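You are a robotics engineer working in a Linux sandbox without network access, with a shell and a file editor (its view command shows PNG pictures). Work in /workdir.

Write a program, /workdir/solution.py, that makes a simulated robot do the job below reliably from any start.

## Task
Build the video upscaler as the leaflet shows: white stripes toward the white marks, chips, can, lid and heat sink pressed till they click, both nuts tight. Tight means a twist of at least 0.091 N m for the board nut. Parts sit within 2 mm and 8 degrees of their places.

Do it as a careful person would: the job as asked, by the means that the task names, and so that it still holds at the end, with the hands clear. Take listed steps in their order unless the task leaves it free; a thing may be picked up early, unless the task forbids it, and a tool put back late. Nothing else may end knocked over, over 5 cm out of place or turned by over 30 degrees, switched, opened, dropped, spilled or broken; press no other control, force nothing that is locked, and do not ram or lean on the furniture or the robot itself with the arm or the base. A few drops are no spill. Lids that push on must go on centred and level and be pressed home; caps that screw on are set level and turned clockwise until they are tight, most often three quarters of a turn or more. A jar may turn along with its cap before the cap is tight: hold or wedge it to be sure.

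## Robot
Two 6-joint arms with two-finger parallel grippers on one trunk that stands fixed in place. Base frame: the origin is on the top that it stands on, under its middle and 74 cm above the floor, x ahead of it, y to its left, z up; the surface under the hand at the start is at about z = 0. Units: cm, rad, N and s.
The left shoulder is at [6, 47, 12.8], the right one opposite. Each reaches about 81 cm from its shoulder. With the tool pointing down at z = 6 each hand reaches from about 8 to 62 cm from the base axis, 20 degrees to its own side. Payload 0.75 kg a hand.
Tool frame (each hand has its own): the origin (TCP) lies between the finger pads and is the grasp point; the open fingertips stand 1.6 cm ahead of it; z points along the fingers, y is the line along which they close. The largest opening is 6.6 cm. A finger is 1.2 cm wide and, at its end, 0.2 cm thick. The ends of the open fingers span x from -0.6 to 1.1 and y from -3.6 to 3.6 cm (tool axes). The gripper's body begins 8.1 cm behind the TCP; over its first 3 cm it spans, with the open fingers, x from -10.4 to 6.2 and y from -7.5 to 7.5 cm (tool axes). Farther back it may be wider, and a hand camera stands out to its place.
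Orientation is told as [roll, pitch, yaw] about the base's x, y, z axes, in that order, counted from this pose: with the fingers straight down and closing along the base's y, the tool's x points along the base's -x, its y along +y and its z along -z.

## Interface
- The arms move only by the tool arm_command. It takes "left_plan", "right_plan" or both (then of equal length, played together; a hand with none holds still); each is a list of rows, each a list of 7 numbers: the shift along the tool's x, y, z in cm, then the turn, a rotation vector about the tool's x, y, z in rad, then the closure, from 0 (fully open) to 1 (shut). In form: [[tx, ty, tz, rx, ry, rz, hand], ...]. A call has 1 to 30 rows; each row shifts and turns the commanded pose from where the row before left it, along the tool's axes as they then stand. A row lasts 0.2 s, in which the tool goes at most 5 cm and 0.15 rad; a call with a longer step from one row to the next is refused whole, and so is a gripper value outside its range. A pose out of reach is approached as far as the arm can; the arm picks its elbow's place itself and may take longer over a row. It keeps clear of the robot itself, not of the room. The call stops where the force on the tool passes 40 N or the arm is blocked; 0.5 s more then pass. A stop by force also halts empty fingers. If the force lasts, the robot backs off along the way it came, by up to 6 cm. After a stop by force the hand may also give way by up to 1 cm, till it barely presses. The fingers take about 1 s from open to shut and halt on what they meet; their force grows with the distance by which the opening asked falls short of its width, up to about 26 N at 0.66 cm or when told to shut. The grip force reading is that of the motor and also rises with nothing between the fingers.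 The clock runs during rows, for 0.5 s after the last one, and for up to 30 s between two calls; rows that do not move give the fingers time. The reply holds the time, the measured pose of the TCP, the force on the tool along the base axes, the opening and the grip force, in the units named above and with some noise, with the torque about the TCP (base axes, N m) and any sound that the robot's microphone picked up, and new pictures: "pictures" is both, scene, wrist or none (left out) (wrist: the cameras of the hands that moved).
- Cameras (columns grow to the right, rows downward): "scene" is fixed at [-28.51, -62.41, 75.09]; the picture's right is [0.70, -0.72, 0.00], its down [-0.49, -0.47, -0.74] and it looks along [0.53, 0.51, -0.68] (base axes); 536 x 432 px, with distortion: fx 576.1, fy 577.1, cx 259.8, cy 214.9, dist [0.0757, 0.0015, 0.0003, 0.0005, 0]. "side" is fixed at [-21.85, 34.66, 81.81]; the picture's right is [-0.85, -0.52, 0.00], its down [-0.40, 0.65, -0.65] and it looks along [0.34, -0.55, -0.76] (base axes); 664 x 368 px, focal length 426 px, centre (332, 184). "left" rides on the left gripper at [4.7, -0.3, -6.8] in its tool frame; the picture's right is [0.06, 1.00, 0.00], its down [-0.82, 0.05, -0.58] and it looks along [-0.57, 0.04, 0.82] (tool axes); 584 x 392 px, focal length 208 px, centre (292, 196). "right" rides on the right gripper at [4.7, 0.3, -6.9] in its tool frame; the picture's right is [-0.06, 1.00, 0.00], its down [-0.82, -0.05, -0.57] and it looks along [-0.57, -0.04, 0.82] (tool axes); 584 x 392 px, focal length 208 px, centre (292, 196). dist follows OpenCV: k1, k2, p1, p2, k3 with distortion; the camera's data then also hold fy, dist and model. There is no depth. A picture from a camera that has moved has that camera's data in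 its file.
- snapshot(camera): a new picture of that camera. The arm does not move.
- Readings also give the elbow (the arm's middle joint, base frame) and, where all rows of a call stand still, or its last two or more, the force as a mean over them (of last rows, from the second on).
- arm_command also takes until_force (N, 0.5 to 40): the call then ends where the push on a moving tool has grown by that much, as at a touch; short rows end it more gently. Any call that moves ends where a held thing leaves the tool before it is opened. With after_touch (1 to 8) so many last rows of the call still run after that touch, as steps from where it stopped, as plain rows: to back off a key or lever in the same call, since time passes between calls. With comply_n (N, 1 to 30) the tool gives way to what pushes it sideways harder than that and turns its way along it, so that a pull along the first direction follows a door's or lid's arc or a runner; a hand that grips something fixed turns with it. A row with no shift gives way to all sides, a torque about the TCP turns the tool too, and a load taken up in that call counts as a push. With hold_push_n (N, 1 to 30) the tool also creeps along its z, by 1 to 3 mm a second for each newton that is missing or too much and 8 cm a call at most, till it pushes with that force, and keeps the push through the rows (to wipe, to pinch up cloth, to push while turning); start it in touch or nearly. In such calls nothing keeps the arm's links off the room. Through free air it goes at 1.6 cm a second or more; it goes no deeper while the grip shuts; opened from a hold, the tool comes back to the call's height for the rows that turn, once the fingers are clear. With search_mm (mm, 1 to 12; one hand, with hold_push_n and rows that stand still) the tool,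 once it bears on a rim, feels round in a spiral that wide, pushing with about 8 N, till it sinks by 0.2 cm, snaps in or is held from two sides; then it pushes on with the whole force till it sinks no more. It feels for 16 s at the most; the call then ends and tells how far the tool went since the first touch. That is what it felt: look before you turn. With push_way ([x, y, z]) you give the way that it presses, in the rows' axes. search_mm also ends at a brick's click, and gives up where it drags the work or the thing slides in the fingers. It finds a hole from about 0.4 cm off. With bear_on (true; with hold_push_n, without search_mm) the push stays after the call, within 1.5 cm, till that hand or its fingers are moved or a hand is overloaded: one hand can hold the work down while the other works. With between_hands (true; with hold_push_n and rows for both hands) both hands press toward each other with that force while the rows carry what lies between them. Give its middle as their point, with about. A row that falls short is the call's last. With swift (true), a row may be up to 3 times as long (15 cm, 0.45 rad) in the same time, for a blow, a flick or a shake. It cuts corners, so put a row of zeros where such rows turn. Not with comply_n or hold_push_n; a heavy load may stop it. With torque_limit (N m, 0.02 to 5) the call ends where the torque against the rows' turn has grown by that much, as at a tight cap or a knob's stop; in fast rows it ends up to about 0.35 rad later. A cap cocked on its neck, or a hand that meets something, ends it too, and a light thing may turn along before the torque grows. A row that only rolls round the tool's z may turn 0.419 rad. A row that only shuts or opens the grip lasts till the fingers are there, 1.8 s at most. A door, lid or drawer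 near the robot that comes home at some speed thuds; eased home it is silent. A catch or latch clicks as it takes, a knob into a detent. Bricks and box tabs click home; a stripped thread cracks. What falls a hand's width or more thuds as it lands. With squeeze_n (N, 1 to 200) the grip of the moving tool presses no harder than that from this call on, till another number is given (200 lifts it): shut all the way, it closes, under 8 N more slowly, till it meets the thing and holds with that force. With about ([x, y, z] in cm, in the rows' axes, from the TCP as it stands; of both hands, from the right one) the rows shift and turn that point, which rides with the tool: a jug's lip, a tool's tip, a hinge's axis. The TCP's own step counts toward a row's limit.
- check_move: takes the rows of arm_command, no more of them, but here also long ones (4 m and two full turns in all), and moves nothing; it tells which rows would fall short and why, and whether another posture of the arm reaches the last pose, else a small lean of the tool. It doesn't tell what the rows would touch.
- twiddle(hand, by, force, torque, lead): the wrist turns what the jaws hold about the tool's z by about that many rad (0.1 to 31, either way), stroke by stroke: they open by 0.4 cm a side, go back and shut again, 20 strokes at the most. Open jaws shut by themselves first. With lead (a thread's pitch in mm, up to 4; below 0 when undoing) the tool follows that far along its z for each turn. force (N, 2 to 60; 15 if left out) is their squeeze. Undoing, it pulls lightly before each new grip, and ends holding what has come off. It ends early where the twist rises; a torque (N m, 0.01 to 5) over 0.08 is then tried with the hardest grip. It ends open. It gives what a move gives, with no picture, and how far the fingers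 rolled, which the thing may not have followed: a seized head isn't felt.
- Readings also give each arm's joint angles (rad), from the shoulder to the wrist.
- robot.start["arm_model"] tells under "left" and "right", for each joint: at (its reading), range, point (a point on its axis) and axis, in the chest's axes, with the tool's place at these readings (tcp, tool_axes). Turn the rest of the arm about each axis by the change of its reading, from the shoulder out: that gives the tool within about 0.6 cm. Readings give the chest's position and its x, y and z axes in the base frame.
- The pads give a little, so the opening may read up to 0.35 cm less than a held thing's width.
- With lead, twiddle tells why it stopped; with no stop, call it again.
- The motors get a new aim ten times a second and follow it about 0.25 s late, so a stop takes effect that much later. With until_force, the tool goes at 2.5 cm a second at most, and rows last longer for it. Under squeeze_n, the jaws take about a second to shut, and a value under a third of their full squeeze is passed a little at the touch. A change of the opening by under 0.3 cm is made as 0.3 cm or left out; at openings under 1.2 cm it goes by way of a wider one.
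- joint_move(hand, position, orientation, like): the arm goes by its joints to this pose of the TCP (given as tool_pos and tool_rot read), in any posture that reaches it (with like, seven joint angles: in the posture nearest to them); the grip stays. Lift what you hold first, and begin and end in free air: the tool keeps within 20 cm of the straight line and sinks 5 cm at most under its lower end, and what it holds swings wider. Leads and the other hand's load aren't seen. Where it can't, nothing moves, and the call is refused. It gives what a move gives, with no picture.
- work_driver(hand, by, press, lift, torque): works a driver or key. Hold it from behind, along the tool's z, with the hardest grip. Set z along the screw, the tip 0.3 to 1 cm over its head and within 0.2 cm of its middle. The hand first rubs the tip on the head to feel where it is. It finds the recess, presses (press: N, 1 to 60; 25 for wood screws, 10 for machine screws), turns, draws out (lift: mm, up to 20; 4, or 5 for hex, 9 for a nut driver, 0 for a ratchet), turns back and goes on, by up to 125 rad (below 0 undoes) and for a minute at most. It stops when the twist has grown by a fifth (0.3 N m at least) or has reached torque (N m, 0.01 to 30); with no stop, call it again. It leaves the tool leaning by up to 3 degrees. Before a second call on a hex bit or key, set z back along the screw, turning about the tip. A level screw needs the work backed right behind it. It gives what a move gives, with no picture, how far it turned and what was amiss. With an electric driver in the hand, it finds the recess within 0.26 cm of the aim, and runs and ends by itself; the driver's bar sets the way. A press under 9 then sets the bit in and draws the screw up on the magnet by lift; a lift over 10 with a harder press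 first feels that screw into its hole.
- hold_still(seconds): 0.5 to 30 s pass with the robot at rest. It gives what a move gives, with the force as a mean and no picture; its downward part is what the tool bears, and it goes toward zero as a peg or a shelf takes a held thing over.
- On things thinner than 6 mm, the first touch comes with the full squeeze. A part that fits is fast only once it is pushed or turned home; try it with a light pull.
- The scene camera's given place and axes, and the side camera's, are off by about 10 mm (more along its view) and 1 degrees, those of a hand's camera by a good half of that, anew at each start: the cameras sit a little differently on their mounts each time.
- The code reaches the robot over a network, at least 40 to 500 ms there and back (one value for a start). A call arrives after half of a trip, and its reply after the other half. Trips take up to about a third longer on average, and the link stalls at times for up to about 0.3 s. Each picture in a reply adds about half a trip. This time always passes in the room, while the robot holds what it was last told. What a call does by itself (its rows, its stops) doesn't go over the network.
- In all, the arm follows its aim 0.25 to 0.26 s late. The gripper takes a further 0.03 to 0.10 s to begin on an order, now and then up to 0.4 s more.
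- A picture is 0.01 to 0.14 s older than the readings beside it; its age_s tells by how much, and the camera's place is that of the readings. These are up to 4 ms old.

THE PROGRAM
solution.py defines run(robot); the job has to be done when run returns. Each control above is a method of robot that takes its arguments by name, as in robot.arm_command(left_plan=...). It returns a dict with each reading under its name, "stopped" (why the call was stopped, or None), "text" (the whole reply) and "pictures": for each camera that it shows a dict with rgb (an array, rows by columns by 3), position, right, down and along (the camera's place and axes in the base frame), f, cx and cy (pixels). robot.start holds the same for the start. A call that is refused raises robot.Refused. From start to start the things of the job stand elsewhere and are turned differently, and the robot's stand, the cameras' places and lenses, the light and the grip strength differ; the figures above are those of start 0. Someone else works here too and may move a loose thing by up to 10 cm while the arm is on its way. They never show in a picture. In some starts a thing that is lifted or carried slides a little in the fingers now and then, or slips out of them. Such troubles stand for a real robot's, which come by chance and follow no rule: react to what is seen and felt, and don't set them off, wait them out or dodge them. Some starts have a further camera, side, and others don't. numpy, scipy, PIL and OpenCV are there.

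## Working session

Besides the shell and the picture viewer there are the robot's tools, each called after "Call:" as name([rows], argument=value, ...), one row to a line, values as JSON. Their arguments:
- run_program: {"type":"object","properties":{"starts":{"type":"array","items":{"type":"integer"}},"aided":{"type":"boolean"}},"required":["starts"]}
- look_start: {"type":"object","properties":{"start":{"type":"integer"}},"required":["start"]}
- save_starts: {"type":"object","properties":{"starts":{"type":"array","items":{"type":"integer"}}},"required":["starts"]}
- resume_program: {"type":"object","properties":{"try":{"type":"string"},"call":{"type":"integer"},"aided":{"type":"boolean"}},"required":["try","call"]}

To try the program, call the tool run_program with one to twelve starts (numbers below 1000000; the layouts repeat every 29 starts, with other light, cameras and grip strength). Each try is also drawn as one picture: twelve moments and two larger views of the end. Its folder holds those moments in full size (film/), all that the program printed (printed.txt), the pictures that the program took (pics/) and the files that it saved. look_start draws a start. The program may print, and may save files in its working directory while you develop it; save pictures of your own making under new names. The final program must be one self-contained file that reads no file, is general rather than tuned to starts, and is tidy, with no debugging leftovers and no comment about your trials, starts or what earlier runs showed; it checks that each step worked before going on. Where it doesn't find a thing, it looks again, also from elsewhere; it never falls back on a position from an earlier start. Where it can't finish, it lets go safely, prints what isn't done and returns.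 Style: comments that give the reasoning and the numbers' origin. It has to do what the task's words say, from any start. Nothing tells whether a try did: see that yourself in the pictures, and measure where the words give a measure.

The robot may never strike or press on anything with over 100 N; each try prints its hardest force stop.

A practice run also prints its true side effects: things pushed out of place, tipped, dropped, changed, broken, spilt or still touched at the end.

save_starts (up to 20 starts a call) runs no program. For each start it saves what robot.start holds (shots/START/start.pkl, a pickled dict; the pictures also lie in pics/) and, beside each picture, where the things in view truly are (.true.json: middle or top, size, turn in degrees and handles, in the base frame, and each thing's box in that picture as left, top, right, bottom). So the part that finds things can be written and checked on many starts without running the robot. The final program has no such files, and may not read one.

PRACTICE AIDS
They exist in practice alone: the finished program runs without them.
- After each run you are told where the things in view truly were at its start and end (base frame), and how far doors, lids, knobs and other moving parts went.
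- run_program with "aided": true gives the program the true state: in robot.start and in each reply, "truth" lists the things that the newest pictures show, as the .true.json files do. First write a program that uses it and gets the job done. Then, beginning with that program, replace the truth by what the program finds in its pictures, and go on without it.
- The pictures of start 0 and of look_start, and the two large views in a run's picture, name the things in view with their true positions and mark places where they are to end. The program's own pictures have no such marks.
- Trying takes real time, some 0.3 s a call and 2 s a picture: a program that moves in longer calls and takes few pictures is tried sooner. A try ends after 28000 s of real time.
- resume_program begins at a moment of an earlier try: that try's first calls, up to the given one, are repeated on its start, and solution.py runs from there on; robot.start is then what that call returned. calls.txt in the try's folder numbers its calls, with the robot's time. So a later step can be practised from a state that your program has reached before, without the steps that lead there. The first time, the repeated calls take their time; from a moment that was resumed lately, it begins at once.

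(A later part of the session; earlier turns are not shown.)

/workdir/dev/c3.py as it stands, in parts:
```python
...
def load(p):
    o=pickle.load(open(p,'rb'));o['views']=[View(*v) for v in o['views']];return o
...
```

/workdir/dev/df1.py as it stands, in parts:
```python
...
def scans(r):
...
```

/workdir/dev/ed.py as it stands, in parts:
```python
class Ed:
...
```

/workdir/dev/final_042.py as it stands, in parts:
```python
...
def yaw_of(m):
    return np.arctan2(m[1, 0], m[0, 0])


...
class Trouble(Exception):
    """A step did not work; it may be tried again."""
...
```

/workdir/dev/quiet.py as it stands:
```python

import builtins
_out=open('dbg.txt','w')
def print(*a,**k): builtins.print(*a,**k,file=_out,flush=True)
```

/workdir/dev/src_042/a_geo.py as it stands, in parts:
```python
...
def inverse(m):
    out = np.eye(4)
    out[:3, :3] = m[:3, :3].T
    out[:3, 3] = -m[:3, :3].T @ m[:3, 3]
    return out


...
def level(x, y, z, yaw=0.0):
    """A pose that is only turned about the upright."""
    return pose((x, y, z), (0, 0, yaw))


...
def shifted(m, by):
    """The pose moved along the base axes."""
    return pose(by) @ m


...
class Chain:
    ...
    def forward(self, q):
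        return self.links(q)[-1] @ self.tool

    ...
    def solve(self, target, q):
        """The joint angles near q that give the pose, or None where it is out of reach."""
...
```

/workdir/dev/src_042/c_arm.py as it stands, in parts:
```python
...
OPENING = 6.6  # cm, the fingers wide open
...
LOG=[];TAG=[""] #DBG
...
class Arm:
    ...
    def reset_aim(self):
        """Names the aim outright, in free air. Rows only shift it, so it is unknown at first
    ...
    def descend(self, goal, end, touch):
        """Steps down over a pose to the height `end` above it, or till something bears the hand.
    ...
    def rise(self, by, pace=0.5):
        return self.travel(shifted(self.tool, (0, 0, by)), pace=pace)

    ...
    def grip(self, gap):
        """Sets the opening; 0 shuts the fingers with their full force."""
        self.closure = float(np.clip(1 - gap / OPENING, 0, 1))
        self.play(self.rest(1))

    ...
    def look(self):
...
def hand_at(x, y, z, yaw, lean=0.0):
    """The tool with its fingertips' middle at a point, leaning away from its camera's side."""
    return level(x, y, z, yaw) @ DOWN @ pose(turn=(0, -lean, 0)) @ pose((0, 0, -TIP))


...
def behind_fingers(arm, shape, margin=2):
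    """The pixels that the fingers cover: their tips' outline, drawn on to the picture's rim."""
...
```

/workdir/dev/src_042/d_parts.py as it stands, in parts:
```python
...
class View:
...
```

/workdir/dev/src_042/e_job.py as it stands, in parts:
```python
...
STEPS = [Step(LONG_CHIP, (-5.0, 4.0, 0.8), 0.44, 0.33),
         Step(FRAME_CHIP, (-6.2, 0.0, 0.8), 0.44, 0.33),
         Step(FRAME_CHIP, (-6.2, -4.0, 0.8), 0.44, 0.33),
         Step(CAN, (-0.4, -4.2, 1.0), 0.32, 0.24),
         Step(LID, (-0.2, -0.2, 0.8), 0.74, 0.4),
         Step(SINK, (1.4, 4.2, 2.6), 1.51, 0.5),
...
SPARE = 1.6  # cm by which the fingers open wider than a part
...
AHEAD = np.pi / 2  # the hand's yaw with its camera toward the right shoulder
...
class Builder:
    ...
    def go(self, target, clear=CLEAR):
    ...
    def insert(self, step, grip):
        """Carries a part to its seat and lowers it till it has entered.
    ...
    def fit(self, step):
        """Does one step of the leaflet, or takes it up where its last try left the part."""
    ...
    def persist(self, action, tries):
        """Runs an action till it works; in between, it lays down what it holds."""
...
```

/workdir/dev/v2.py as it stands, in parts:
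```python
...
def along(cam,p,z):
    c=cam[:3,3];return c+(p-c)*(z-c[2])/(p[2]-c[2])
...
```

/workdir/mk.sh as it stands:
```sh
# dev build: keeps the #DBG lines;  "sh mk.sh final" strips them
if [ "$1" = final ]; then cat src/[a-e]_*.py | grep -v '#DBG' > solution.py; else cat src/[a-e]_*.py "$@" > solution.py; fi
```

```bash
cd /workdir && cat > dev/res228.py <<'E'

# ---- dev: takes up 042_start228 after the output board has slipped out
def run(robot):
    import json,pickle
    from PIL import Image
    np.set_printoptions(precision=3,suppress=True,linewidth=200)
    b=Builder(robot);arm=b.arm;arm.closure=1.0
    try:
        arm.grip(OPENING);arm.rise(3);arm.reset_aim();b.go(hand_at(18,-20,14,AHEAD));b.persist(b.survey,3)
        arm.closure=0.;arm.look();pic=arm.reply['pictures']['right']
        def cam(p):
            m=np.eye(4);m[:3,:3]=Rotation.from_matrix(np.transpose([p['right'],p['down'],p['along']])).as_matrix();m[:3,3]=p['position'];return m
        rep=inverse(arm.chain.forward(arm.q))@cam(pic)
        b.scans=[]
        for n in (580,582,584,587,589,591):
            f='/workdir/runs/042_start228/pics/%d_right.'%n
            q=arm.chain.solve(cam(json.load(open(f+'json')))@inverse(rep),arm.q)
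            rgb=np.array(Image.open(f+'png').convert('RGB'))
            b.scans.append(View(rgb,arm.chain.forward(q+arm.offsets)@arm.mount,behind_fingers(arm,rgb.shape)))
        b.done=STEPS[:6];b.taken=level(11,-31.5,1.9,np.radians(-98));TAG[0]='output board'
        print('==',TAG[0])
        b.persist(lambda:b.fit(STEPS[6]),TRIES)
        b.go(hand_at(17, -3, 14, AHEAD));arm.grip(OPENING);arm.look()
    except Exception:
        import traceback;print(traceback.format_exc())
    pickle.dump((LOG,b.board,None,arm.offsets,arm.mount),open('log.pkl','wb'))
    print('END',arm.reply['time_s'])
TRIES=2
E
sh mk.sh dev/quiet.py dev/res228.py
```

```text
(no output)
```

Call:
resume_program(try="042_start228", call=566, aided=true)

```text
start 228: the program ran to its end; ended at 844 s after 130 calls; force stops 0; side effects: up output is still touched; picture: runs/044_start228/film.png
truly, at the start (base frame, cm): upscaler board middle [15.0, -0.2, 1.7], turned -97.0 degrees; output board middle [11.0, -31.5, 1.1], turned -98.0 degrees; long scaler chip middle [21.4, -21.7, 1.2], turned -98.0 degrees; frame store chip middle [17.0, -20.0, 1.2], turned -98.0 degrees; frame store chip middle [12.4, -19.4, 1.2], turned -98.0 degrees; clock can middle [8.1, -18.6, 1.3], turned -98.0 degrees; shield lid middle [8.1, -24.6, 0.8], turned -98.0 degrees; heat sink middle [13.6, -25.4, 1.5], turned -98.0 degrees; board nut middle [20.6, -28.6, 1.0], turned -98.0 degrees; board nut middle [19.9, -33.8, 1.0], turned -98.0 degrees; chip tray middle [14.2, -25.7, 0.7], turned -98.0 degrees
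truly, at the end (base frame, cm): upscaler board middle [16.9, -0.2, 1.7], turned -93.0 degrees; output board middle [15.8, -26.9, 1.1], turned 67.0 degrees; long scaler chip middle [21.1, 4.6, 1.9], turned -93.0 degrees; frame store chip middle [17.2, 6.0, 1.9], turned -93.0 degrees; frame store chip middle [13.2, 6.2, 1.9], turned -93.0 degrees; clock can middle [12.7, 0.4, 2.0], turned -92.0 degrees; shield lid middle [16.7, 0.0, 1.8], turned -93.0 degrees; heat sink middle [21.1, -1.8, 2.9], turned -93.0 degrees; board nut middle [20.7, -28.5, 1.0], turned -98.0 degrees; board nut middle [19.9, -33.6, 1.0], turned -98.0 degrees; chip tray middle [14.2, -25.6, 0.7], turned -98.0 degrees; leaflet middle [40.0, 0.2, 13.3], turned -89.0 degrees
```

```bash
cd /workdir && cp dev/final_042.py solution.py && cut -c1-230 runs/044_start228/dbg.txt
```

```text
  reset [ 0.04   0.06   0.03   0.003 -0.002 -0.   ] None
find_board 42 [16.624  1.054  0.086  0.023  0.012 -1.623]
fingers [-0.042 -0.005  0.066  0.     0.     0.006]
survey 7 0.2 0.73 [ 0.    -0.001 -0.005 -0.003  0.019  0.001] [-0.253  0.236 -1.239  0.009  0.008 -0.005] [16.721 -0.175  1.4   -0.    -0.    -1.615]
== output board
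 changes 536 [ 13.9 -16.7   0.7] -6 | 79 [ 10.7 -31.5   0.7] -7
 cand output board 1.15 [ 14.  -16.3] -98 | 1.13 [ 13.9 -16.2] -98 | 1.08 [ 13.9 -16.1] -98
 recog 0.94 109 0.92 [ 13.925 -16.32    1.9  ] -97.8
 recog 0.93 108 0.88 [ 13.945 -16.217   1.9  ] -97.9
 recog 0.95 112 0.92 [ 13.931 -16.361   1.9  ] -97.9
 recog 0.92 94 0.88 [ 13.945 -16.271   1.9  ] -97.7
 recog 0.95 113 0.92 [ 13.939 -16.355   1.9  ] -97.8
 recog 0.93 97 0.88 [ 13.941 -16.242   1.9  ] -97.6
  down 13  (7 16 402|-1) (-5 18 401|1) (-6 8 392|-0) (-8 3 383|1) (-8 2 375|2) (-3 -3 366|1) (3 5 364|1) (2 10 362|3) (5 -3 351|2) (5 -1 341|2) (2 -2 332|2) (1 -3 319|2) (-1 -2 308|3) (0 2 291|3) [-12.   3.  -2.]
  fetch 2.9 False 0.0
  down 1  (-3 -6 278|1) (-2 -20 259|-1) [-2.  3.  1.]
  fetch 2.68 False 0.0
  down 1  (3 -22 251|1) (-1 -21 239|1) [ 5. -0.  1.]
  fetch 2.46 False 4.08
  down 3  (2 -7 238|1) (-1 -3 234|1) (-5 23 234|2) (-2 16 211|2) [-5. -2. -0.]
  fetch 2.24 False 4.08
  pads [26, 23]
   EXTRA 772.7 None stopped in row 10 (right hand): the held thing left the tool; the commanded pose is now the measured one
Trouble: stopped in row 10 (right hand): the held thing left the tool; the commanded pose is now the measured one
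  TRUTH 773.5 [('upscal', [16.9, -0.2, 1.7], -93.0, 0), ('output', [16.0, -27.3, 1.1], 68.0, 180)]
  reset [ 0.01   0.03   0.02   0.001  0.    -0.001] None
 changes 705 [ 15.8 -27.    0.7] -21 | 91 [ 13.9 -16.7   0.7] -7
 cand output board 
  down 10  (0 -13 416|2) (2 -14 390|1) (-1 -4 378|2) (-4 11 372|3) (-1 2 357|2) (-2 9 342|1) (-1 10 339|2) (4 0 325|1) (2 0 313|2) (5 -1 300|2) (1 -1 282|2) [-4.  3. -0.]
  fetch 2.9 False 0.0
  down 0  (1 -10 268|1) [-2.  2. -0.]
  fetch 2.68 False 0.0
  down 2  (-1 -14 268|1) (-1 -11 268|2) (0 -16 243|0) [ 4. -3. -0.]
  fetch 2.46 False 0.0
  down 2  (-4 -14 243|0) (-3 -5 236|2) (-5 9 221|2) [-2.  2. -1.]
  fetch 2.24 False 0.0
  down 2  (-3 4 210|0) (-3 6 210|2) (0 1 192|-0) [ 2. -2. -0.]
  fetch 2.02 False 0.0
  down 4  (3 6 192|2) (3 10 191|5) (4 11 190|8) (4 14 187|13) (4 16 187|15) [-4.  5.  3.]
  fetch 1.8 False 0.0
  down 1  (15 25 190|2) (12 24 187|18) [-3.  7. -4.]
  fetch 1.58 True 0.0
Trouble: the fingers do not get hold of the stray output board
  TRUTH 843.6 [('upscal', [16.9, -0.2, 1.7], -93.0, 0), ('output', [15.8, -26.9, 1.1], 67.0, 180)]
Traceback (most recent call last):
  File "solution.py", line 1606, in run
    b.persist(lambda:b.fit(STEPS[6]),TRIES)
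    ~~~~~~~~~^^^^^^^^^^^^^^^^^^^^^^^^^^^^^^
  File "solution.py", line 1545, in persist
    raise Trouble("%d tries have failed" % tries)
<run_path>.Trouble: 2 tries have failed

END 843.6
```

```bash
cd /workdir && cat > solution.py <<'E'
def run(robot):
    s=robot.start
    print(s['right_finger_gap'],s['right_tool_pos'],s['right_tool_rot'],s['right_ft_force'])
    r=robot.arm_command(right_plan=[[0,0,0,0,0,0,1]],pictures='both')
    print(r['right_finger_gap'],[(u['name'],u['centre'],u['yaw'],u['tilt']) for u in r['truth'] if u['name'][:4] in('outp','chip')])
E
```

```text
(no output)
```

Call:
resume_program(try="042_start228", call=622, aided=true)

```text
start 228: the program ran to its end; ended at 741 s after 1 calls; force stops 0; side effects: up output is still touched; picture: runs/045_start228/film.png
truly, at the start (base frame, cm): upscaler board middle [15.0, -0.2, 1.7], turned -97.0 degrees; output board middle [11.0, -31.5, 1.1], turned -98.0 degrees; long scaler chip middle [21.4, -21.7, 1.2], turned -98.0 degrees; frame store chip middle [17.0, -20.0, 1.2], turned -98.0 degrees; frame store chip middle [12.4, -19.4, 1.2], turned -98.0 degrees; clock can middle [8.1, -18.6, 1.3], turned -98.0 degrees; shield lid middle [8.1, -24.6, 0.8], turned -98.0 degrees; heat sink middle [13.6, -25.4, 1.5], turned -98.0 degrees; board nut middle [20.6, -28.6, 1.0], turned -98.0 degrees; board nut middle [19.9, -33.8, 1.0], turned -98.0 degrees; chip tray middle [14.2, -25.7, 0.7], turned -98.0 degrees
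truly, at the end (base frame, cm): upscaler board middle [16.9, -0.2, 1.7], turned -93.0 degrees; output board middle [12.5, -16.1, 1.5], turned -98.0 degrees; long scaler chip middle [21.1, 4.6, 1.9], turned -93.0 degrees; frame store chip middle [17.2, 6.0, 1.9], turned -93.0 degrees; frame store chip middle [13.2, 6.2, 1.9], turned -93.0 degrees; clock can middle [12.7, 0.4, 2.0], turned -92.0 degrees; shield lid middle [16.7, 0.0, 1.8], turned -93.0 degrees; heat sink middle [21.1, -1.8, 2.9], turned -93.0 degrees; board nut middle [20.8, -28.5, 1.0], turned -98.0 degrees; board nut middle [20.1, -33.6, 1.0], turned -98.0 degrees; chip tray middle [14.4, -25.6, 0.7], turned -98.0 degrees; leaflet middle [40.0, 0.2, 13.3], turned -89.0 degrees
0.0 [14.2, -16.39, 3.91] [-0.005, -0.022, 1.454] [-1.3, -1.5, 10.2]
0.0 [('output board', [12.5, -16.1, 1.5], -98.0, 13), ('chip tray', [14.4, -25.6, 0.7], -98.0, 0)]
```

```bash
cd /workdir && cp dev/final_042.py solution.py && ls runs/045*/pics && cp runs/045*/pics/$(ls runs/045*/pics | grep right.png | tail -1) m.png
```

```text
678_right.json
678_right.png
678_scene.json
678_scene.png
```

View /workdir/m.png

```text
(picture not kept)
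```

```bash
cd /workdir && python3 - <<'E'
import sys;sys.path.insert(0,'dev')
from ed import Ed
r=Ed('src/e_job.py')
r('''        opening, caught = max(kind.width, kind.tall) + SPARE + 0.4, False
        arm.closure = 1 - opening / OPENING
        self.go(shifted(bench, (0, 0, top + 1.2)))
        for height in np.arange(top, 0.1, -0.22):
            borne = arm.descend(bench, height, top) > height + 0.15
            arm.grip(0)
''','''        # Were the jaws to shut all the way on nothing, one of them could sweep things along.
        opening, narrow = max(kind.width, kind.tall) + SPARE + 0.4, kind.width - 0.6
        arm.closure = 1 - opening / OPENING
        self.go(shifted(bench, (0, 0, top + 1.2)))
        height, caught = top, False
        while True:
            borne = arm.descend(bench, height, top) > height + 0.15
            arm.grip(narrow)
            met = arm.gap > narrow + 0.15
''')
r('''            if borne or caught and arm.gap > 0.5:
                break
            caught = arm.gap > 0.5  # only by its top edge, so they go a step lower
            arm.grip(opening)
        if not any(-0.35 < arm.gap - size < 0.08 for size in (kind.width, kind.length, kind.tall)):
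            raise''','''            if borne or height < 0.15 or caught and met:
                break
            caught = met  # only by its top edge, so they go on to the usual depth
            arm.grip(opening)
            height = max(0.1, height - (kind.depth - 0.2 if caught else 0.22))
        if met:
            arm.grip(0)
        sizes = (kind.width, kind.length, kind.tall)
        if not (met and any(-0.35 < arm.gap - size < 0.08 for size in sizes)):
            raise''')
E
sed -n '/def fetch/,/def lay_down/p' src/e_job.py; sed -i 's/^TRIES=2/TRIES=4/' dev/res228.py; sh mk.sh dev/quiet.py dev/res228.py
```

```text
    def fetch(self, kind, spot):
        """Takes up a stray part however it lies: the jaws shut ever lower till they have it."""
        arm = self.arm
        yaw = yaw_of(spot) + np.pi / 2 * (kind.width > kind.length)
        # The gripper's long side keeps away from the trunk, and farther out from the leaflet.
        first = -AHEAD - (2.1 if spot[0, 3] < 20 else 1.05)
        bench = over(level(*spot[:2, 3], 0, first + (yaw - first) % np.pi), 0)
        top = spot[2, 3] + kind.tall + 0.7  # it may lie on other parts
        # Were the jaws to shut all the way on nothing, one of them could sweep things along.
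        opening, narrow = max(kind.width, kind.tall) + SPARE + 0.4, kind.width - 0.6
        arm.closure = 1 - opening / OPENING
        self.go(shifted(bench, (0, 0, top + 1.2)))
        height, caught = top, False
        while True:
            borne = arm.descend(bench, height, top) > height + 0.15
            arm.grip(narrow)
            met = arm.gap > narrow + 0.15
            print('  fetch',round(height,2),borne,arm.gap) #DBG
            if borne or height < 0.15 or caught and met:
                break
            caught = met  # only by its top edge, so they go on to the usual depth
            arm.grip(opening)
            height = max(0.1, height - (kind.depth - 0.2 if caught else 0.22))
        if met:
            arm.grip(0)
        sizes = (kind.width, kind.length, kind.tall)
        if not (met and any(-0.35 < arm.gap - size < 0.08 for size in sizes)):
            raise Trouble("the fingers do not get hold of the stray %s" % kind.name)
        # If they have hold of something fitted, the board comes along and its pads stay put.
        pads = []
        for rise in (0, 1.2):
            arm.rise(rise)
            view = arm.look()
            pads.append(len(fit_board(view.rgb, view.camera, self.board, ON_BENCH)[1]))
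        print('  pads',pads) #DBG
        if pads[1] < pads[0] / 2 - 3:
            arm.rise(-1.2)
            raise Trouble("the board comes along with the %s" % kind.name)
        self.held, self.grasp = kind, hand_at(*SPARE_PLACE, 0.1, 0)
        self.go(hand_at(*spot[:2, 3], CLEAR + kind.tall, AHEAD))  # the wrist has no short way round

    def lay_down(self):
```

Call:
resume_program(try="042_start228", call=566, aided=true)

```text
start 228: the program ran to its end; ended at 857 s after 149 calls; force stops 0; side effects: none; picture: runs/046_start228/film.png
truly, at the start (base frame, cm): upscaler board middle [15.0, -0.2, 1.7], turned -97.0 degrees; output board middle [11.0, -31.5, 1.1], turned -98.0 degrees; long scaler chip middle [21.4, -21.7, 1.2], turned -98.0 degrees; frame store chip middle [17.0, -20.0, 1.2], turned -98.0 degrees; frame store chip middle [12.4, -19.4, 1.2], turned -98.0 degrees; clock can middle [8.1, -18.6, 1.3], turned -98.0 degrees; shield lid middle [8.1, -24.6, 0.8], turned -98.0 degrees; heat sink middle [13.6, -25.4, 1.5], turned -98.0 degrees; board nut middle [20.6, -28.6, 1.0], turned -98.0 degrees; board nut middle [19.9, -33.8, 1.0], turned -98.0 degrees; chip tray middle [14.2, -25.7, 0.7], turned -98.0 degrees
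truly, at the end (base frame, cm): upscaler board middle [16.9, -0.2, 1.7], turned -93.0 degrees; output board middle [16.6, -7.0, 2.9], turned -92.0 degrees; long scaler chip middle [21.1, 4.6, 1.9], turned -93.0 degrees; frame store chip middle [17.2, 6.0, 1.9], turned -93.0 degrees; frame store chip middle [13.2, 6.2, 1.9], turned -93.0 degrees; clock can middle [12.7, 0.4, 2.0], turned -92.0 degrees; shield lid middle [16.7, 0.0, 1.8], turned -93.0 degrees; heat sink middle [21.1, -1.8, 2.9], turned -93.0 degrees; board nut middle [20.6, -28.5, 1.0], turned -98.0 degrees; board nut middle [19.9, -33.6, 1.0], turned -98.0 degrees; leaflet middle [40.0, 0.2, 13.3], turned -89.0 degrees; chip tray middle [14.2, -25.6, 0.7], turned -98.0 degrees
```

```bash
cd /workdir && cp dev/final_042.py solution.py && grep -v '^  down' runs/046_start228/dbg.txt | cut -c1-200
```

```text
  reset [ 0.04   0.06   0.03   0.003 -0.002 -0.   ] None
find_board 42 [16.624  1.054  0.086  0.023  0.012 -1.623]
fingers [-0.024 -0.021  0.003  0.     0.     0.006]
survey 7 0.18 0.73 [-0.     0.002 -0.007 -0.004  0.021  0.002] [-0.265  0.245 -1.309  0.008  0.007 -0.004] [16.77  -0.186  1.4   -0.    -0.    -1.617]
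== output board
 changes 531 [ 14.  -16.7   0.7] -6 | 80 [ 10.7 -31.5   0.7] -7
 cand output board 1.15 [ 13.9 -16.4] -98 | 1.12 [ 14.  -16.2] -98 | 1.08 [ 14.  -16.2] -98
 recog 0.95 109 0.91 [ 13.947 -16.32    1.9  ] -98.0
 recog 0.93 108 0.88 [ 13.997 -16.214   1.9  ] -97.8
 recog 0.95 113 0.92 [ 13.973 -16.358   1.9  ] -97.8
 recog 0.92 92 0.88 [ 13.995 -16.244   1.9  ] -97.7
 recog 0.95 113 0.91 [ 13.965 -16.349   1.9  ] -97.9
 recog 0.92 95 0.87 [ 13.986 -16.223   1.9  ] -97.7
  fetch 2.9 False 3.5
  fetch 2.68 False 3.5
  fetch 2.46 False 3.5
  fetch 2.24 False 4.08
  fetch 1.54 False 4.08
  pads [23, 24]
 recog 0.95 112 0.94 [ 31.346 -37.973   1.5  ] -179.9
 recog 0.96 100 0.93 [ 31.356 -37.98    1.5  ] -179.9
 recog 0.96 100 0.93 [ 31.349 -37.981   1.517] -179.9
 pick z 1.52 closing [-0.012 -0.036  0.002] held [-0.016  0.039  0.064 -0.001 -0.003 -0.004] 0.93 4.08
  board 27 [ 0.002  0.021  0.015  0.002 -0.     0.   ]
  in hand [-0.003] 0.93 4.08 
END 857.1
```

```bash
cd /workdir && sh mk.sh dev/quiet.py dev/drop1.py && for d in runs/03[4-8]*; do grep -q HOOK $d/dbg.txt 2>/dev/null && echo -n "${d#runs/}:$(grep -c 'HOOK done' $d/dbg.txt)/$(grep -c 'HOOK FAILED' $d/dbg.txt) "; done
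```

```text
(no output)
```

Call:
run_program(starts=[252,253,254,255,256,257], aided=true)

```text
start 252: the program ran to its end; ended at 1662 s after 1218 calls; force stops 0; side effects: none; picture: runs/047_start252/film.png
truly, at the start (base frame, cm): upscaler board middle [17.1, -1.5, 1.7], turned -87.0 degrees; output board middle [8.9, -31.4, 1.1], turned -90.0 degrees; long scaler chip middle [17.9, -20.1, 1.2], turned -90.0 degrees; frame store chip middle [13.3, -19.2, 1.2], turned -90.0 degrees; frame store chip middle [8.7, -19.2, 1.2], turned -90.0 degrees; clock can middle [4.3, -19.0, 1.3], turned -90.0 degrees; shield lid middle [5.1, -25.0, 0.8], turned -90.0 degrees; heat sink middle [10.7, -25.0, 1.5], turned -90.0 degrees; board nut middle [18.1, -27.1, 1.0], turned -90.0 degrees; board nut middle [18.1, -32.3, 1.0], turned -90.0 degrees; leaflet middle [41.1, 2.1, 13.3], turned -94.0 degrees; chip tray middle [11.3, -25.2, 0.7], turned -90.0 degrees
truly, at the end (base frame, cm): upscaler board middle [17.0, -1.3, 1.7], turned -88.0 degrees; output board middle [17.9, -12.9, 0.7], turned 92.0 degrees; long scaler chip middle [20.9, 3.8, 1.9], turned -88.0 degrees; frame store chip middle [12.8, 4.8, 1.9], turned -88.0 degrees; frame store chip middle [16.8, 4.9, 1.9], turned -88.0 degrees; clock can middle [6.9, 0.5, 0.4], turned -105.0 degrees; shield lid middle [16.8, -1.1, 1.8], turned -88.0 degrees; heat sink middle [21.3, -2.6, 2.9], turned -88.0 degrees; board nut middle [21.7, -8.0, 3.4], turned -156.0 degrees; board nut middle [12.9, -8.3, 3.4], turned -157.0 degrees; leaflet middle [41.1, 2.1, 13.3], turned -94.0 degrees; chip tray middle [10.4, -25.4, 0.7], turned -90.0 degrees

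start 253: the program ran to its end; ended at 1566 s after 1101 calls; force stops 0; side effects: none; picture: runs/047_start253/film.png
truly, at the start (base frame, cm): upscaler board middle [16.8, -0.1, 1.7], turned -95.0 degrees; output board middle [10.4, -30.8, 1.1], turned -97.0 degrees; long scaler chip middle [20.7, -20.8, 1.2], turned -97.0 degrees; frame store chip middle [16.2, -19.2, 1.2], turned -97.0 degrees; frame store chip middle [11.7, -18.6, 1.2], turned -97.0 degrees; clock can middle [7.3, -17.9, 1.3], turned -97.0 degrees; shield lid middle [7.4, -23.9, 0.8], turned -97.0 degrees; heat sink middle [12.9, -24.6, 1.5], turned -97.0 degrees; board nut middle [20.0, -27.7, 1.0], turned -97.0 degrees; board nut middle [19.4, -32.9, 1.0], turned -97.0 degrees; chip tray middle [13.5, -24.9, 0.7], turned -97.0 degrees
truly, at the end (base frame, cm): upscaler board middle [16.9, 0.0, 1.7], turned -95.0 degrees; output board middle [16.2, -6.8, 2.9], turned -95.0 degrees; long scaler chip middle [21.3, 4.6, 1.9], turned -95.0 degrees; frame store chip middle [17.4, 6.2, 1.9], turned -95.0 degrees; frame store chip middle [13.4, 6.5, 1.9], turned -95.0 degrees; clock can middle [12.7, 0.8, 2.0], turned -95.0 degrees; shield lid middle [16.7, 0.2, 1.8], turned -95.0 degrees; heat sink middle [20.9, -1.8, 2.9], turned -95.0 degrees; board nut middle [11.9, -6.4, 3.4], turned -164.0 degrees; board nut middle [20.6, -7.2, 3.4], turned 129.0 degrees; leaflet middle [40.6, 0.9, 13.3], turned -86.0 degrees; chip tray middle [13.5, -24.9, 0.7], turned -97.0 degrees

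start 254: the program ran to its end; ended at 1345 s after 1041 calls; force stops 0; side effects: none; picture: runs/047_start254/film.png
truly, at the start (base frame, cm): upscaler board middle [15.4, 1.2, 1.7], turned -99.0 degrees; output board middle [10.3, -30.8, 1.1], turned -86.0 degrees; long scaler chip middle [18.5, -18.9, 1.2], turned -86.0 degrees; frame store chip middle [13.8, -18.3, 1.2], turned -86.0 degrees; frame store chip middle [9.2, -18.6, 1.2], turned -86.0 degrees; clock can middle [4.8, -18.7, 1.3], turned -86.0 degrees; shield lid middle [6.1, -24.7, 0.8], turned -86.0 degrees; heat sink middle [11.7, -24.3, 1.5], turned -86.0 degrees; board nut middle [19.2, -25.9, 1.0], turned -86.0 degrees; board nut middle [19.6, -31.1, 1.0], turned -86.0 degrees; chip tray middle [12.3, -24.4, 0.7], turned -86.0 degrees
truly, at the end (base frame, cm): upscaler board middle [16.7, 0.2, 1.7], turned -96.0 degrees; output board middle [16.0, -6.4, 2.9], turned -96.0 degrees; long scaler chip middle [21.2, 4.8, 1.9], turned -96.0 degrees; frame store chip middle [17.3, 6.4, 1.9], turned -96.0 degrees; frame store chip middle [13.4, 6.8, 1.9], turned -96.0 degrees; clock can middle [12.5, 1.1, 2.0], turned -96.0 degrees; shield lid middle [16.5, 0.5, 1.8], turned -96.0 degrees; heat sink middle [20.7, -1.6, 2.9], turned -96.0 degrees; board nut middle [11.6, -6.1, 3.4], turned -165.0 degrees; board nut middle [20.3, -7.0, 3.4], turned -166.0 degrees; leaflet middle [42.0, -1.9, 13.3], turned -88.0 degrees; chip tray middle [12.3, -24.4, 0.7], turned -86.0 degrees

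start 255: the program ran to its end; ended at 1170 s after 891 calls; force stops 0; side effects: none; picture: runs/047_start255/film.png
truly, at the start (base frame, cm): upscaler board middle [18.9, 0.3, 1.7], turned -87.0 degrees; output board middle [10.3, -30.6, 1.1], turned -94.0 degrees; long scaler chip middle [20.1, -20.0, 1.2], turned -94.0 degrees; frame store chip middle [15.6, -18.7, 1.2], turned -94.0 degrees; frame store chip middle [11.0, -18.4, 1.2], turned -94.0 degrees; clock can middle [6.6, -17.9, 1.3], turned -94.0 degrees; shield lid middle [7.0, -23.9, 0.8], turned -94.0 degrees; heat sink middle [12.6, -24.3, 1.5], turned -94.0 degrees; board nut middle [19.8, -27.0, 1.0], turned -94.0 degrees; board nut middle [19.4, -32.2, 1.0], turned -94.0 degrees; chip tray middle [13.2, -24.6, 0.7], turned -94.0 degrees
truly, at the end (base frame, cm): upscaler board middle [18.9, 0.3, 1.7], turned -87.0 degrees; output board middle [19.3, -6.4, 2.9], turned -87.0 degrees; long scaler chip middle [22.7, 5.4, 1.9], turned -87.0 degrees; frame store chip middle [14.6, 6.3, 1.9], turned -86.0 degrees; frame store chip middle [18.6, 6.5, 1.9], turned -87.0 degrees; clock can middle [14.7, 0.5, 2.0], turned -88.0 degrees; shield lid middle [18.7, 0.4, 1.8], turned -87.0 degrees; heat sink middle [23.2, -1.0, 2.9], turned -87.0 degrees; board nut middle [14.8, -6.7, 3.4], turned -155.0 degrees; board nut middle [23.6, -6.3, 3.4], turned -155.0 degrees; leaflet middle [39.2, -1.7, 13.3], turned -95.0 degrees; chip tray middle [13.3, -24.5, 0.7], turned -94.0 degrees

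start 256: the program ran to its end; ended at 1750 s after 1257 calls; force stops 0; side effects: none; picture: runs/047_start256/film.png
truly, at the start (base frame, cm): upscaler board middle [18.5, 1.4, 1.7], turned -126.0 degrees; output board middle [9.0, -30.9, 1.1], turned -88.0 degrees; long scaler chip middle [17.6, -19.4, 1.2], turned -88.0 degrees; frame store chip middle [13.0, -18.5, 1.2], turned -88.0 degrees; frame store chip middle [8.4, -18.7, 1.2], turned -88.0 degrees; clock can middle [4.0, -18.6, 1.3], turned -88.0 degrees; shield lid middle [5.0, -24.6, 0.8], turned -88.0 degrees; heat sink middle [10.6, -24.4, 1.5], turned -88.0 degrees; board nut middle [18.1, -26.4, 1.0], turned -88.0 degrees; board nut middle [18.2, -31.6, 1.0], turned -88.0 degrees; chip tray middle [11.2, -24.6, 0.7], turned -88.0 degrees; leaflet middle [42.5, -5.5, 13.3], turned -93.0 degrees
truly, at the end (base frame, cm): upscaler board middle [20.0, -1.5, 1.7], turned -123.0 degrees; output board middle [16.3, -7.1, 2.9], turned -123.0 degrees; long scaler chip middle [26.0, 0.6, 1.9], turned -123.0 degrees; frame store chip middle [19.9, 5.9, 1.9], turned -123.0 degrees; frame store chip middle [23.3, 3.7, 1.9], turned -122.0 degrees; clock can middle [16.6, 1.1, 2.0], turned -123.0 degrees; shield lid middle [19.9, -1.2, 1.8], turned -121.0 degrees; heat sink middle [11.1, -25.9, 1.1], turned -96.0 degrees; board nut middle [12.6, -4.9, 3.4], turned 169.0 degrees; board nut middle [20.0, -9.6, 3.4], turned 168.0 degrees; leaflet middle [42.5, -5.5, 13.3], turned -93.0 degrees; chip tray middle [7.6, -24.9, 0.7], turned -90.0 degrees

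start 257: the program ran to its end; ended at 1943 s after 1304 calls; force stops 0; side effects: none; picture: runs/047_start257/film.png
truly, at the start (base frame, cm): upscaler board middle [15.0, -0.2, 1.7], turned -97.0 degrees; output board middle [11.0, -31.5, 1.1], turned -98.0 degrees; long scaler chip middle [21.4, -21.6, 1.2], turned -98.0 degrees; frame store chip middle [17.0, -20.0, 1.2], turned -98.0 degrees; frame store chip middle [12.4, -19.4, 1.2], turned -98.0 degrees; clock can middle [8.1, -18.6, 1.3], turned -98.0 degrees; shield lid middle [8.1, -24.6, 0.8], turned -98.0 degrees; heat sink middle [13.6, -25.4, 1.5], turned -98.0 degrees; board nut middle [20.7, -28.6, 1.0], turned -98.0 degrees; board nut middle [19.9, -33.8, 1.0], turned -98.0 degrees; chip tray middle [14.2, -25.7, 0.7], turned -98.0 degrees
truly, at the end (base frame, cm): upscaler board middle [16.5, 0.0, 1.7], turned -94.0 degrees; output board middle [16.1, -6.8, 2.9], turned -94.0 degrees; long scaler chip middle [20.8, 4.8, 1.9], turned -93.0 degrees; frame store chip middle [30.2, -26.1, 0.7], turned -29.0 degrees; frame store chip middle [12.9, 6.5, 1.9], turned -94.0 degrees; clock can middle [23.8, -20.9, 0.8], turned -148.0 degrees; shield lid middle [16.3, 0.3, 1.8], turned -94.0 degrees; heat sink middle [20.6, -1.6, 2.9], turned -94.0 degrees; board nut middle [30.6, -38.0, 0.7], turned 90.0 degrees; board nut middle [17.9, -40.2, 1.0], turned 69.0 degrees; leaflet middle [40.0, 0.2, 13.3], turned -89.0 degrees; chip tray middle [21.0, -28.3, 0.7], turned -143.0 degrees
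```

```bash
cd /workdir && cp dev/final_042.py solution.py && for d in runs/047*; do echo "## $d"; grep -E '^==|HOOK|Trouble|fetch|TRUTH|Error' $d/dbg.txt | awk '/^==/{printf "\n%s ",substr($2,1,3);next}/fetch/{printf "f%s%s/%s ",$2,($3=="True"?"b":""),$4;next}/HOOK done/{printf "OK";next}/HOOK FAILED/{printf "FAILED";next}/HOOK/{printf "%s ",substr($2,1,3);next}/Trouble: hook/{next}/TRUTH/{n=split($0,a,"), ");s="";for(i=2;i<=n;i++){m=split(a[i],c,", ");t=c[m];gsub(/[])]/,"",t);s=s t ";"};printf "<%s> ",s;next}{sub(/Trouble: the /,"");printf "[%s] ",substr($0,1,28)}' | cut -c1-330; echo; done
```

```text
## runs/047_start252

lon des <0;> OK
fra sli <0;0;> OK
fra sli <1;0;> OK
clo des <0;> [clock can is not in its seat] <0;> f2.2/0.59 f1.98/0.59 f1.76/0.59 f1.54/0.59 f1.32/0.59 f1.1/0.72 f0.88b/0.76 [fingers do not get hold of t] <0;> FAILED
shi tra <14;> f3.5/2.39 f3.28/2.39 f3.06/2.39 f2.84/2.39 f2.62/2.39 f2.4/2.41 f2.18/2.99 f1.88/2.93 OK
hea des <0;> OK
out tra <128;> f2.92/3.51 f2.7/3.51 f2.48/3.51 f2.26/3.51 f2.04/3.51 f1.82/3.51 f1.6/3.51 f1.38/3.55 f1.16b/3.65 [fingers do not get hold of t] <179;> f2.9b/3.47 [fingers do not get hold of t] <180;> FAILED
boa des <0;0;> OK
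boa des <0;0;> OK

## runs/047_start253

lon des <0;> OK
fra sli <1;0;> OK
fra tra <0;0;> f3.35/1.0 f3.13/1.0 f2.91/1.0 f2.69/1.0 f2.47/1.0 f2.25/1.0 f2.03/1.45 f1.81/1.44 OK
clo sli <0;> OK
shi des <0;> OK
hea des <0;> OK
out sli <1;> OK
boa des <0;0;> OK
boa sli <0;0;> OK

## runs/047_start254

lon des <0;> OK
fra sli <0;0;> OK
fra des <0;5;> OK
clo des <0;> OK
shi sli <0;> OK
hea des <0;> OK
out sli <1;> OK
boa des <0;0;> OK
boa sli <0;0;> OK

## runs/047_start255

lon des <0;> OK
fra des <0;1;> OK
fra des <5;0;> OK
clo des <0;> OK
shi des <11;> OK
hea des <0;> OK
out sli <0;> OK
boa des <0;0;> OK
boa sli <0;0;> OK

## runs/047_start256

lon sli <1;> OK
fra des <0;0;> OK
fra tra <7;0;> f3.35/0.99 f3.13/0.99 f2.91/0.99 f2.69/0.99 f2.47/0.99 f2.25/1.44 f2.03/1.49 OK
clo sli <0;> OK
shi des <11;> OK
hea tra <90;> f3.6/0.61 f3.38/0.61 f3.16/0.61 f2.94/0.61 f2.72/0.61 f2.5/0.61 f2.28/0.61 f2.06/0.61 f1.84/0.61 f1.62/0.61 f1.4/0.61 f1.18/0.62 f0.96b/0.78 [fingers do not get hold of t] <90;> f3.6/0.7 f3.38/0.62 f3.16/0.66 f2.94/0.7 f2.72/0.61 f2.5/0.61 f2.28/0.61 f2.06/0.61 f1.84/0.62 f1.62/0.64 f1.4/0.67 f1.18/0.75 f0.96/0.69 
out sli <0;> OK
boa des <0;0;> OK
boa des <0;0;> OK

## runs/047_start257

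lon des <0;> OK
fra tra <149;0;> f2.05/0.99 f1.83/0.99 f1.61/0.99 f1.39/0.99 f1.17/0.94 f0.95/0.91 f0.73/1.3 f0.51/1.38 [Trouble: stopped in row 15 (] <180;0;> f2.05/0.99 f1.83/0.99 f1.61/0.96 f1.39/0.91 f1.17/1.07 f0.95b/1.04 [fingers do not get hold of t] <180;0;> FAILED
fra [frame store chip is not in t] <180;1;> sli <180;0;> OK
clo [clock can is not to be seen] <180;> [clock can is not to be seen] <180;> [clock can is not to be seen] <180;> FAILED
shi des <0;> OK
hea des <0;> OK
out des <0;> [board is not to be seen from] <0;> [board is not to be seen from] <0;> FAILED
boa tra <90;180;> f2.6/0.81 f2.38/0.81 f2.16/0.81 f1.94/0.81 f1.72/1.25 f1.12/1.38 [board nut does not lie right] <90;180;> f2.6b/0.96 [fingers do not get hold of t] <90;180;> FAILED
boa [hand does not get where it s] <90;180;> [hand is held off its way] <90;180;> [hand does not get where it s] <90;180;> FAILED
```

```bash
cd /workdir && python3 - <<'E'
import sys;sys.path.insert(0,'dev')
from ed import Ed
r=Ed('src/e_job.py')
r('''        self.homes = []  # the heights''','''        self.fetches = 0  # how often the fingers have groped for it
        self.homes = []  # the heights''')
r('''        arm = self.arm
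        yaw = yaw_of(spot) + np.pi / 2''','''        arm = self.arm
        self.fetches += 1
        if self.fetches > 3:  # more groping would only disturb the things around it
            raise Trouble("the stray %s cannot be put right" % kind.name)
        yaw = yaw_of(spot) + np.pi / 2''')
r("            self.taken, self.seated = None, False\n","            self.taken, self.seated, self.fetches = None, False, 0\n")
E
sh mk.sh final && awk 'length>100' solution.py; grep -c -i -E 'DBG|truth|pickle|open\(' solution.py; grep -n -i -E 'DBG|truth|pickle|[^_]open\(' solution.py; python3 -c "import ast;ast.parse(open('solution.py').read())"; python3 -m pyflakes solution.py 2>/dev/null; cp solution.py dev/final_048.py; cp -r src dev/src_048; diff dev/final_042.py solution.py; wc -l solution.py
```

```text
3
1006a1007
>         self.fetches = 0  # how often the fingers have groped for it
1267a1269,1271
>         self.fetches += 1
>         if self.fetches > 3:  # more groping would only disturb the things around it
>             raise Trouble("the stray %s cannot be put right" % kind.name)
1273c1277,1278
<         opening, caught = max(kind.width, kind.tall) + SPARE + 0.4, False
---
>         # Were the jaws to shut all the way on nothing, one of them could sweep things along.
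>         opening, narrow = max(kind.width, kind.tall) + SPARE + 0.4, kind.width - 0.6
1276c1281,1282
<         for height in np.arange(top, 0.1, -0.22):
---
>         height, caught = top, False
>         while True:
1278,1279c1284,1286
<             arm.grip(0)
<             if borne or caught and arm.gap > 0.5:
---
>             arm.grip(narrow)
>             met = arm.gap > narrow + 0.15
>             if borne or height < 0.15 or caught and met:
1281c1288
<             caught = arm.gap > 0.5  # only by its top edge, so they go a step lower
---
>             caught = met  # only by its top edge, so they go on to the usual depth
1283c1290,1294
<         if not any(-0.35 < arm.gap - size < 0.08 for size in (kind.width, kind.length, kind.tall)):
---
>             height = max(0.1, height - (kind.depth - 0.2 if caught else 0.22))
>         if met:
>             arm.grip(0)
>         sizes = (kind.width, kind.length, kind.tall)
>         if not (met and any(-0.35 < arm.gap - size < 0.08 for size in sizes)):
1512c1523
<             self.taken, self.seated = None, False
---
>             self.taken, self.seated, self.fetches = None, False, 0
1544 solution.py
```

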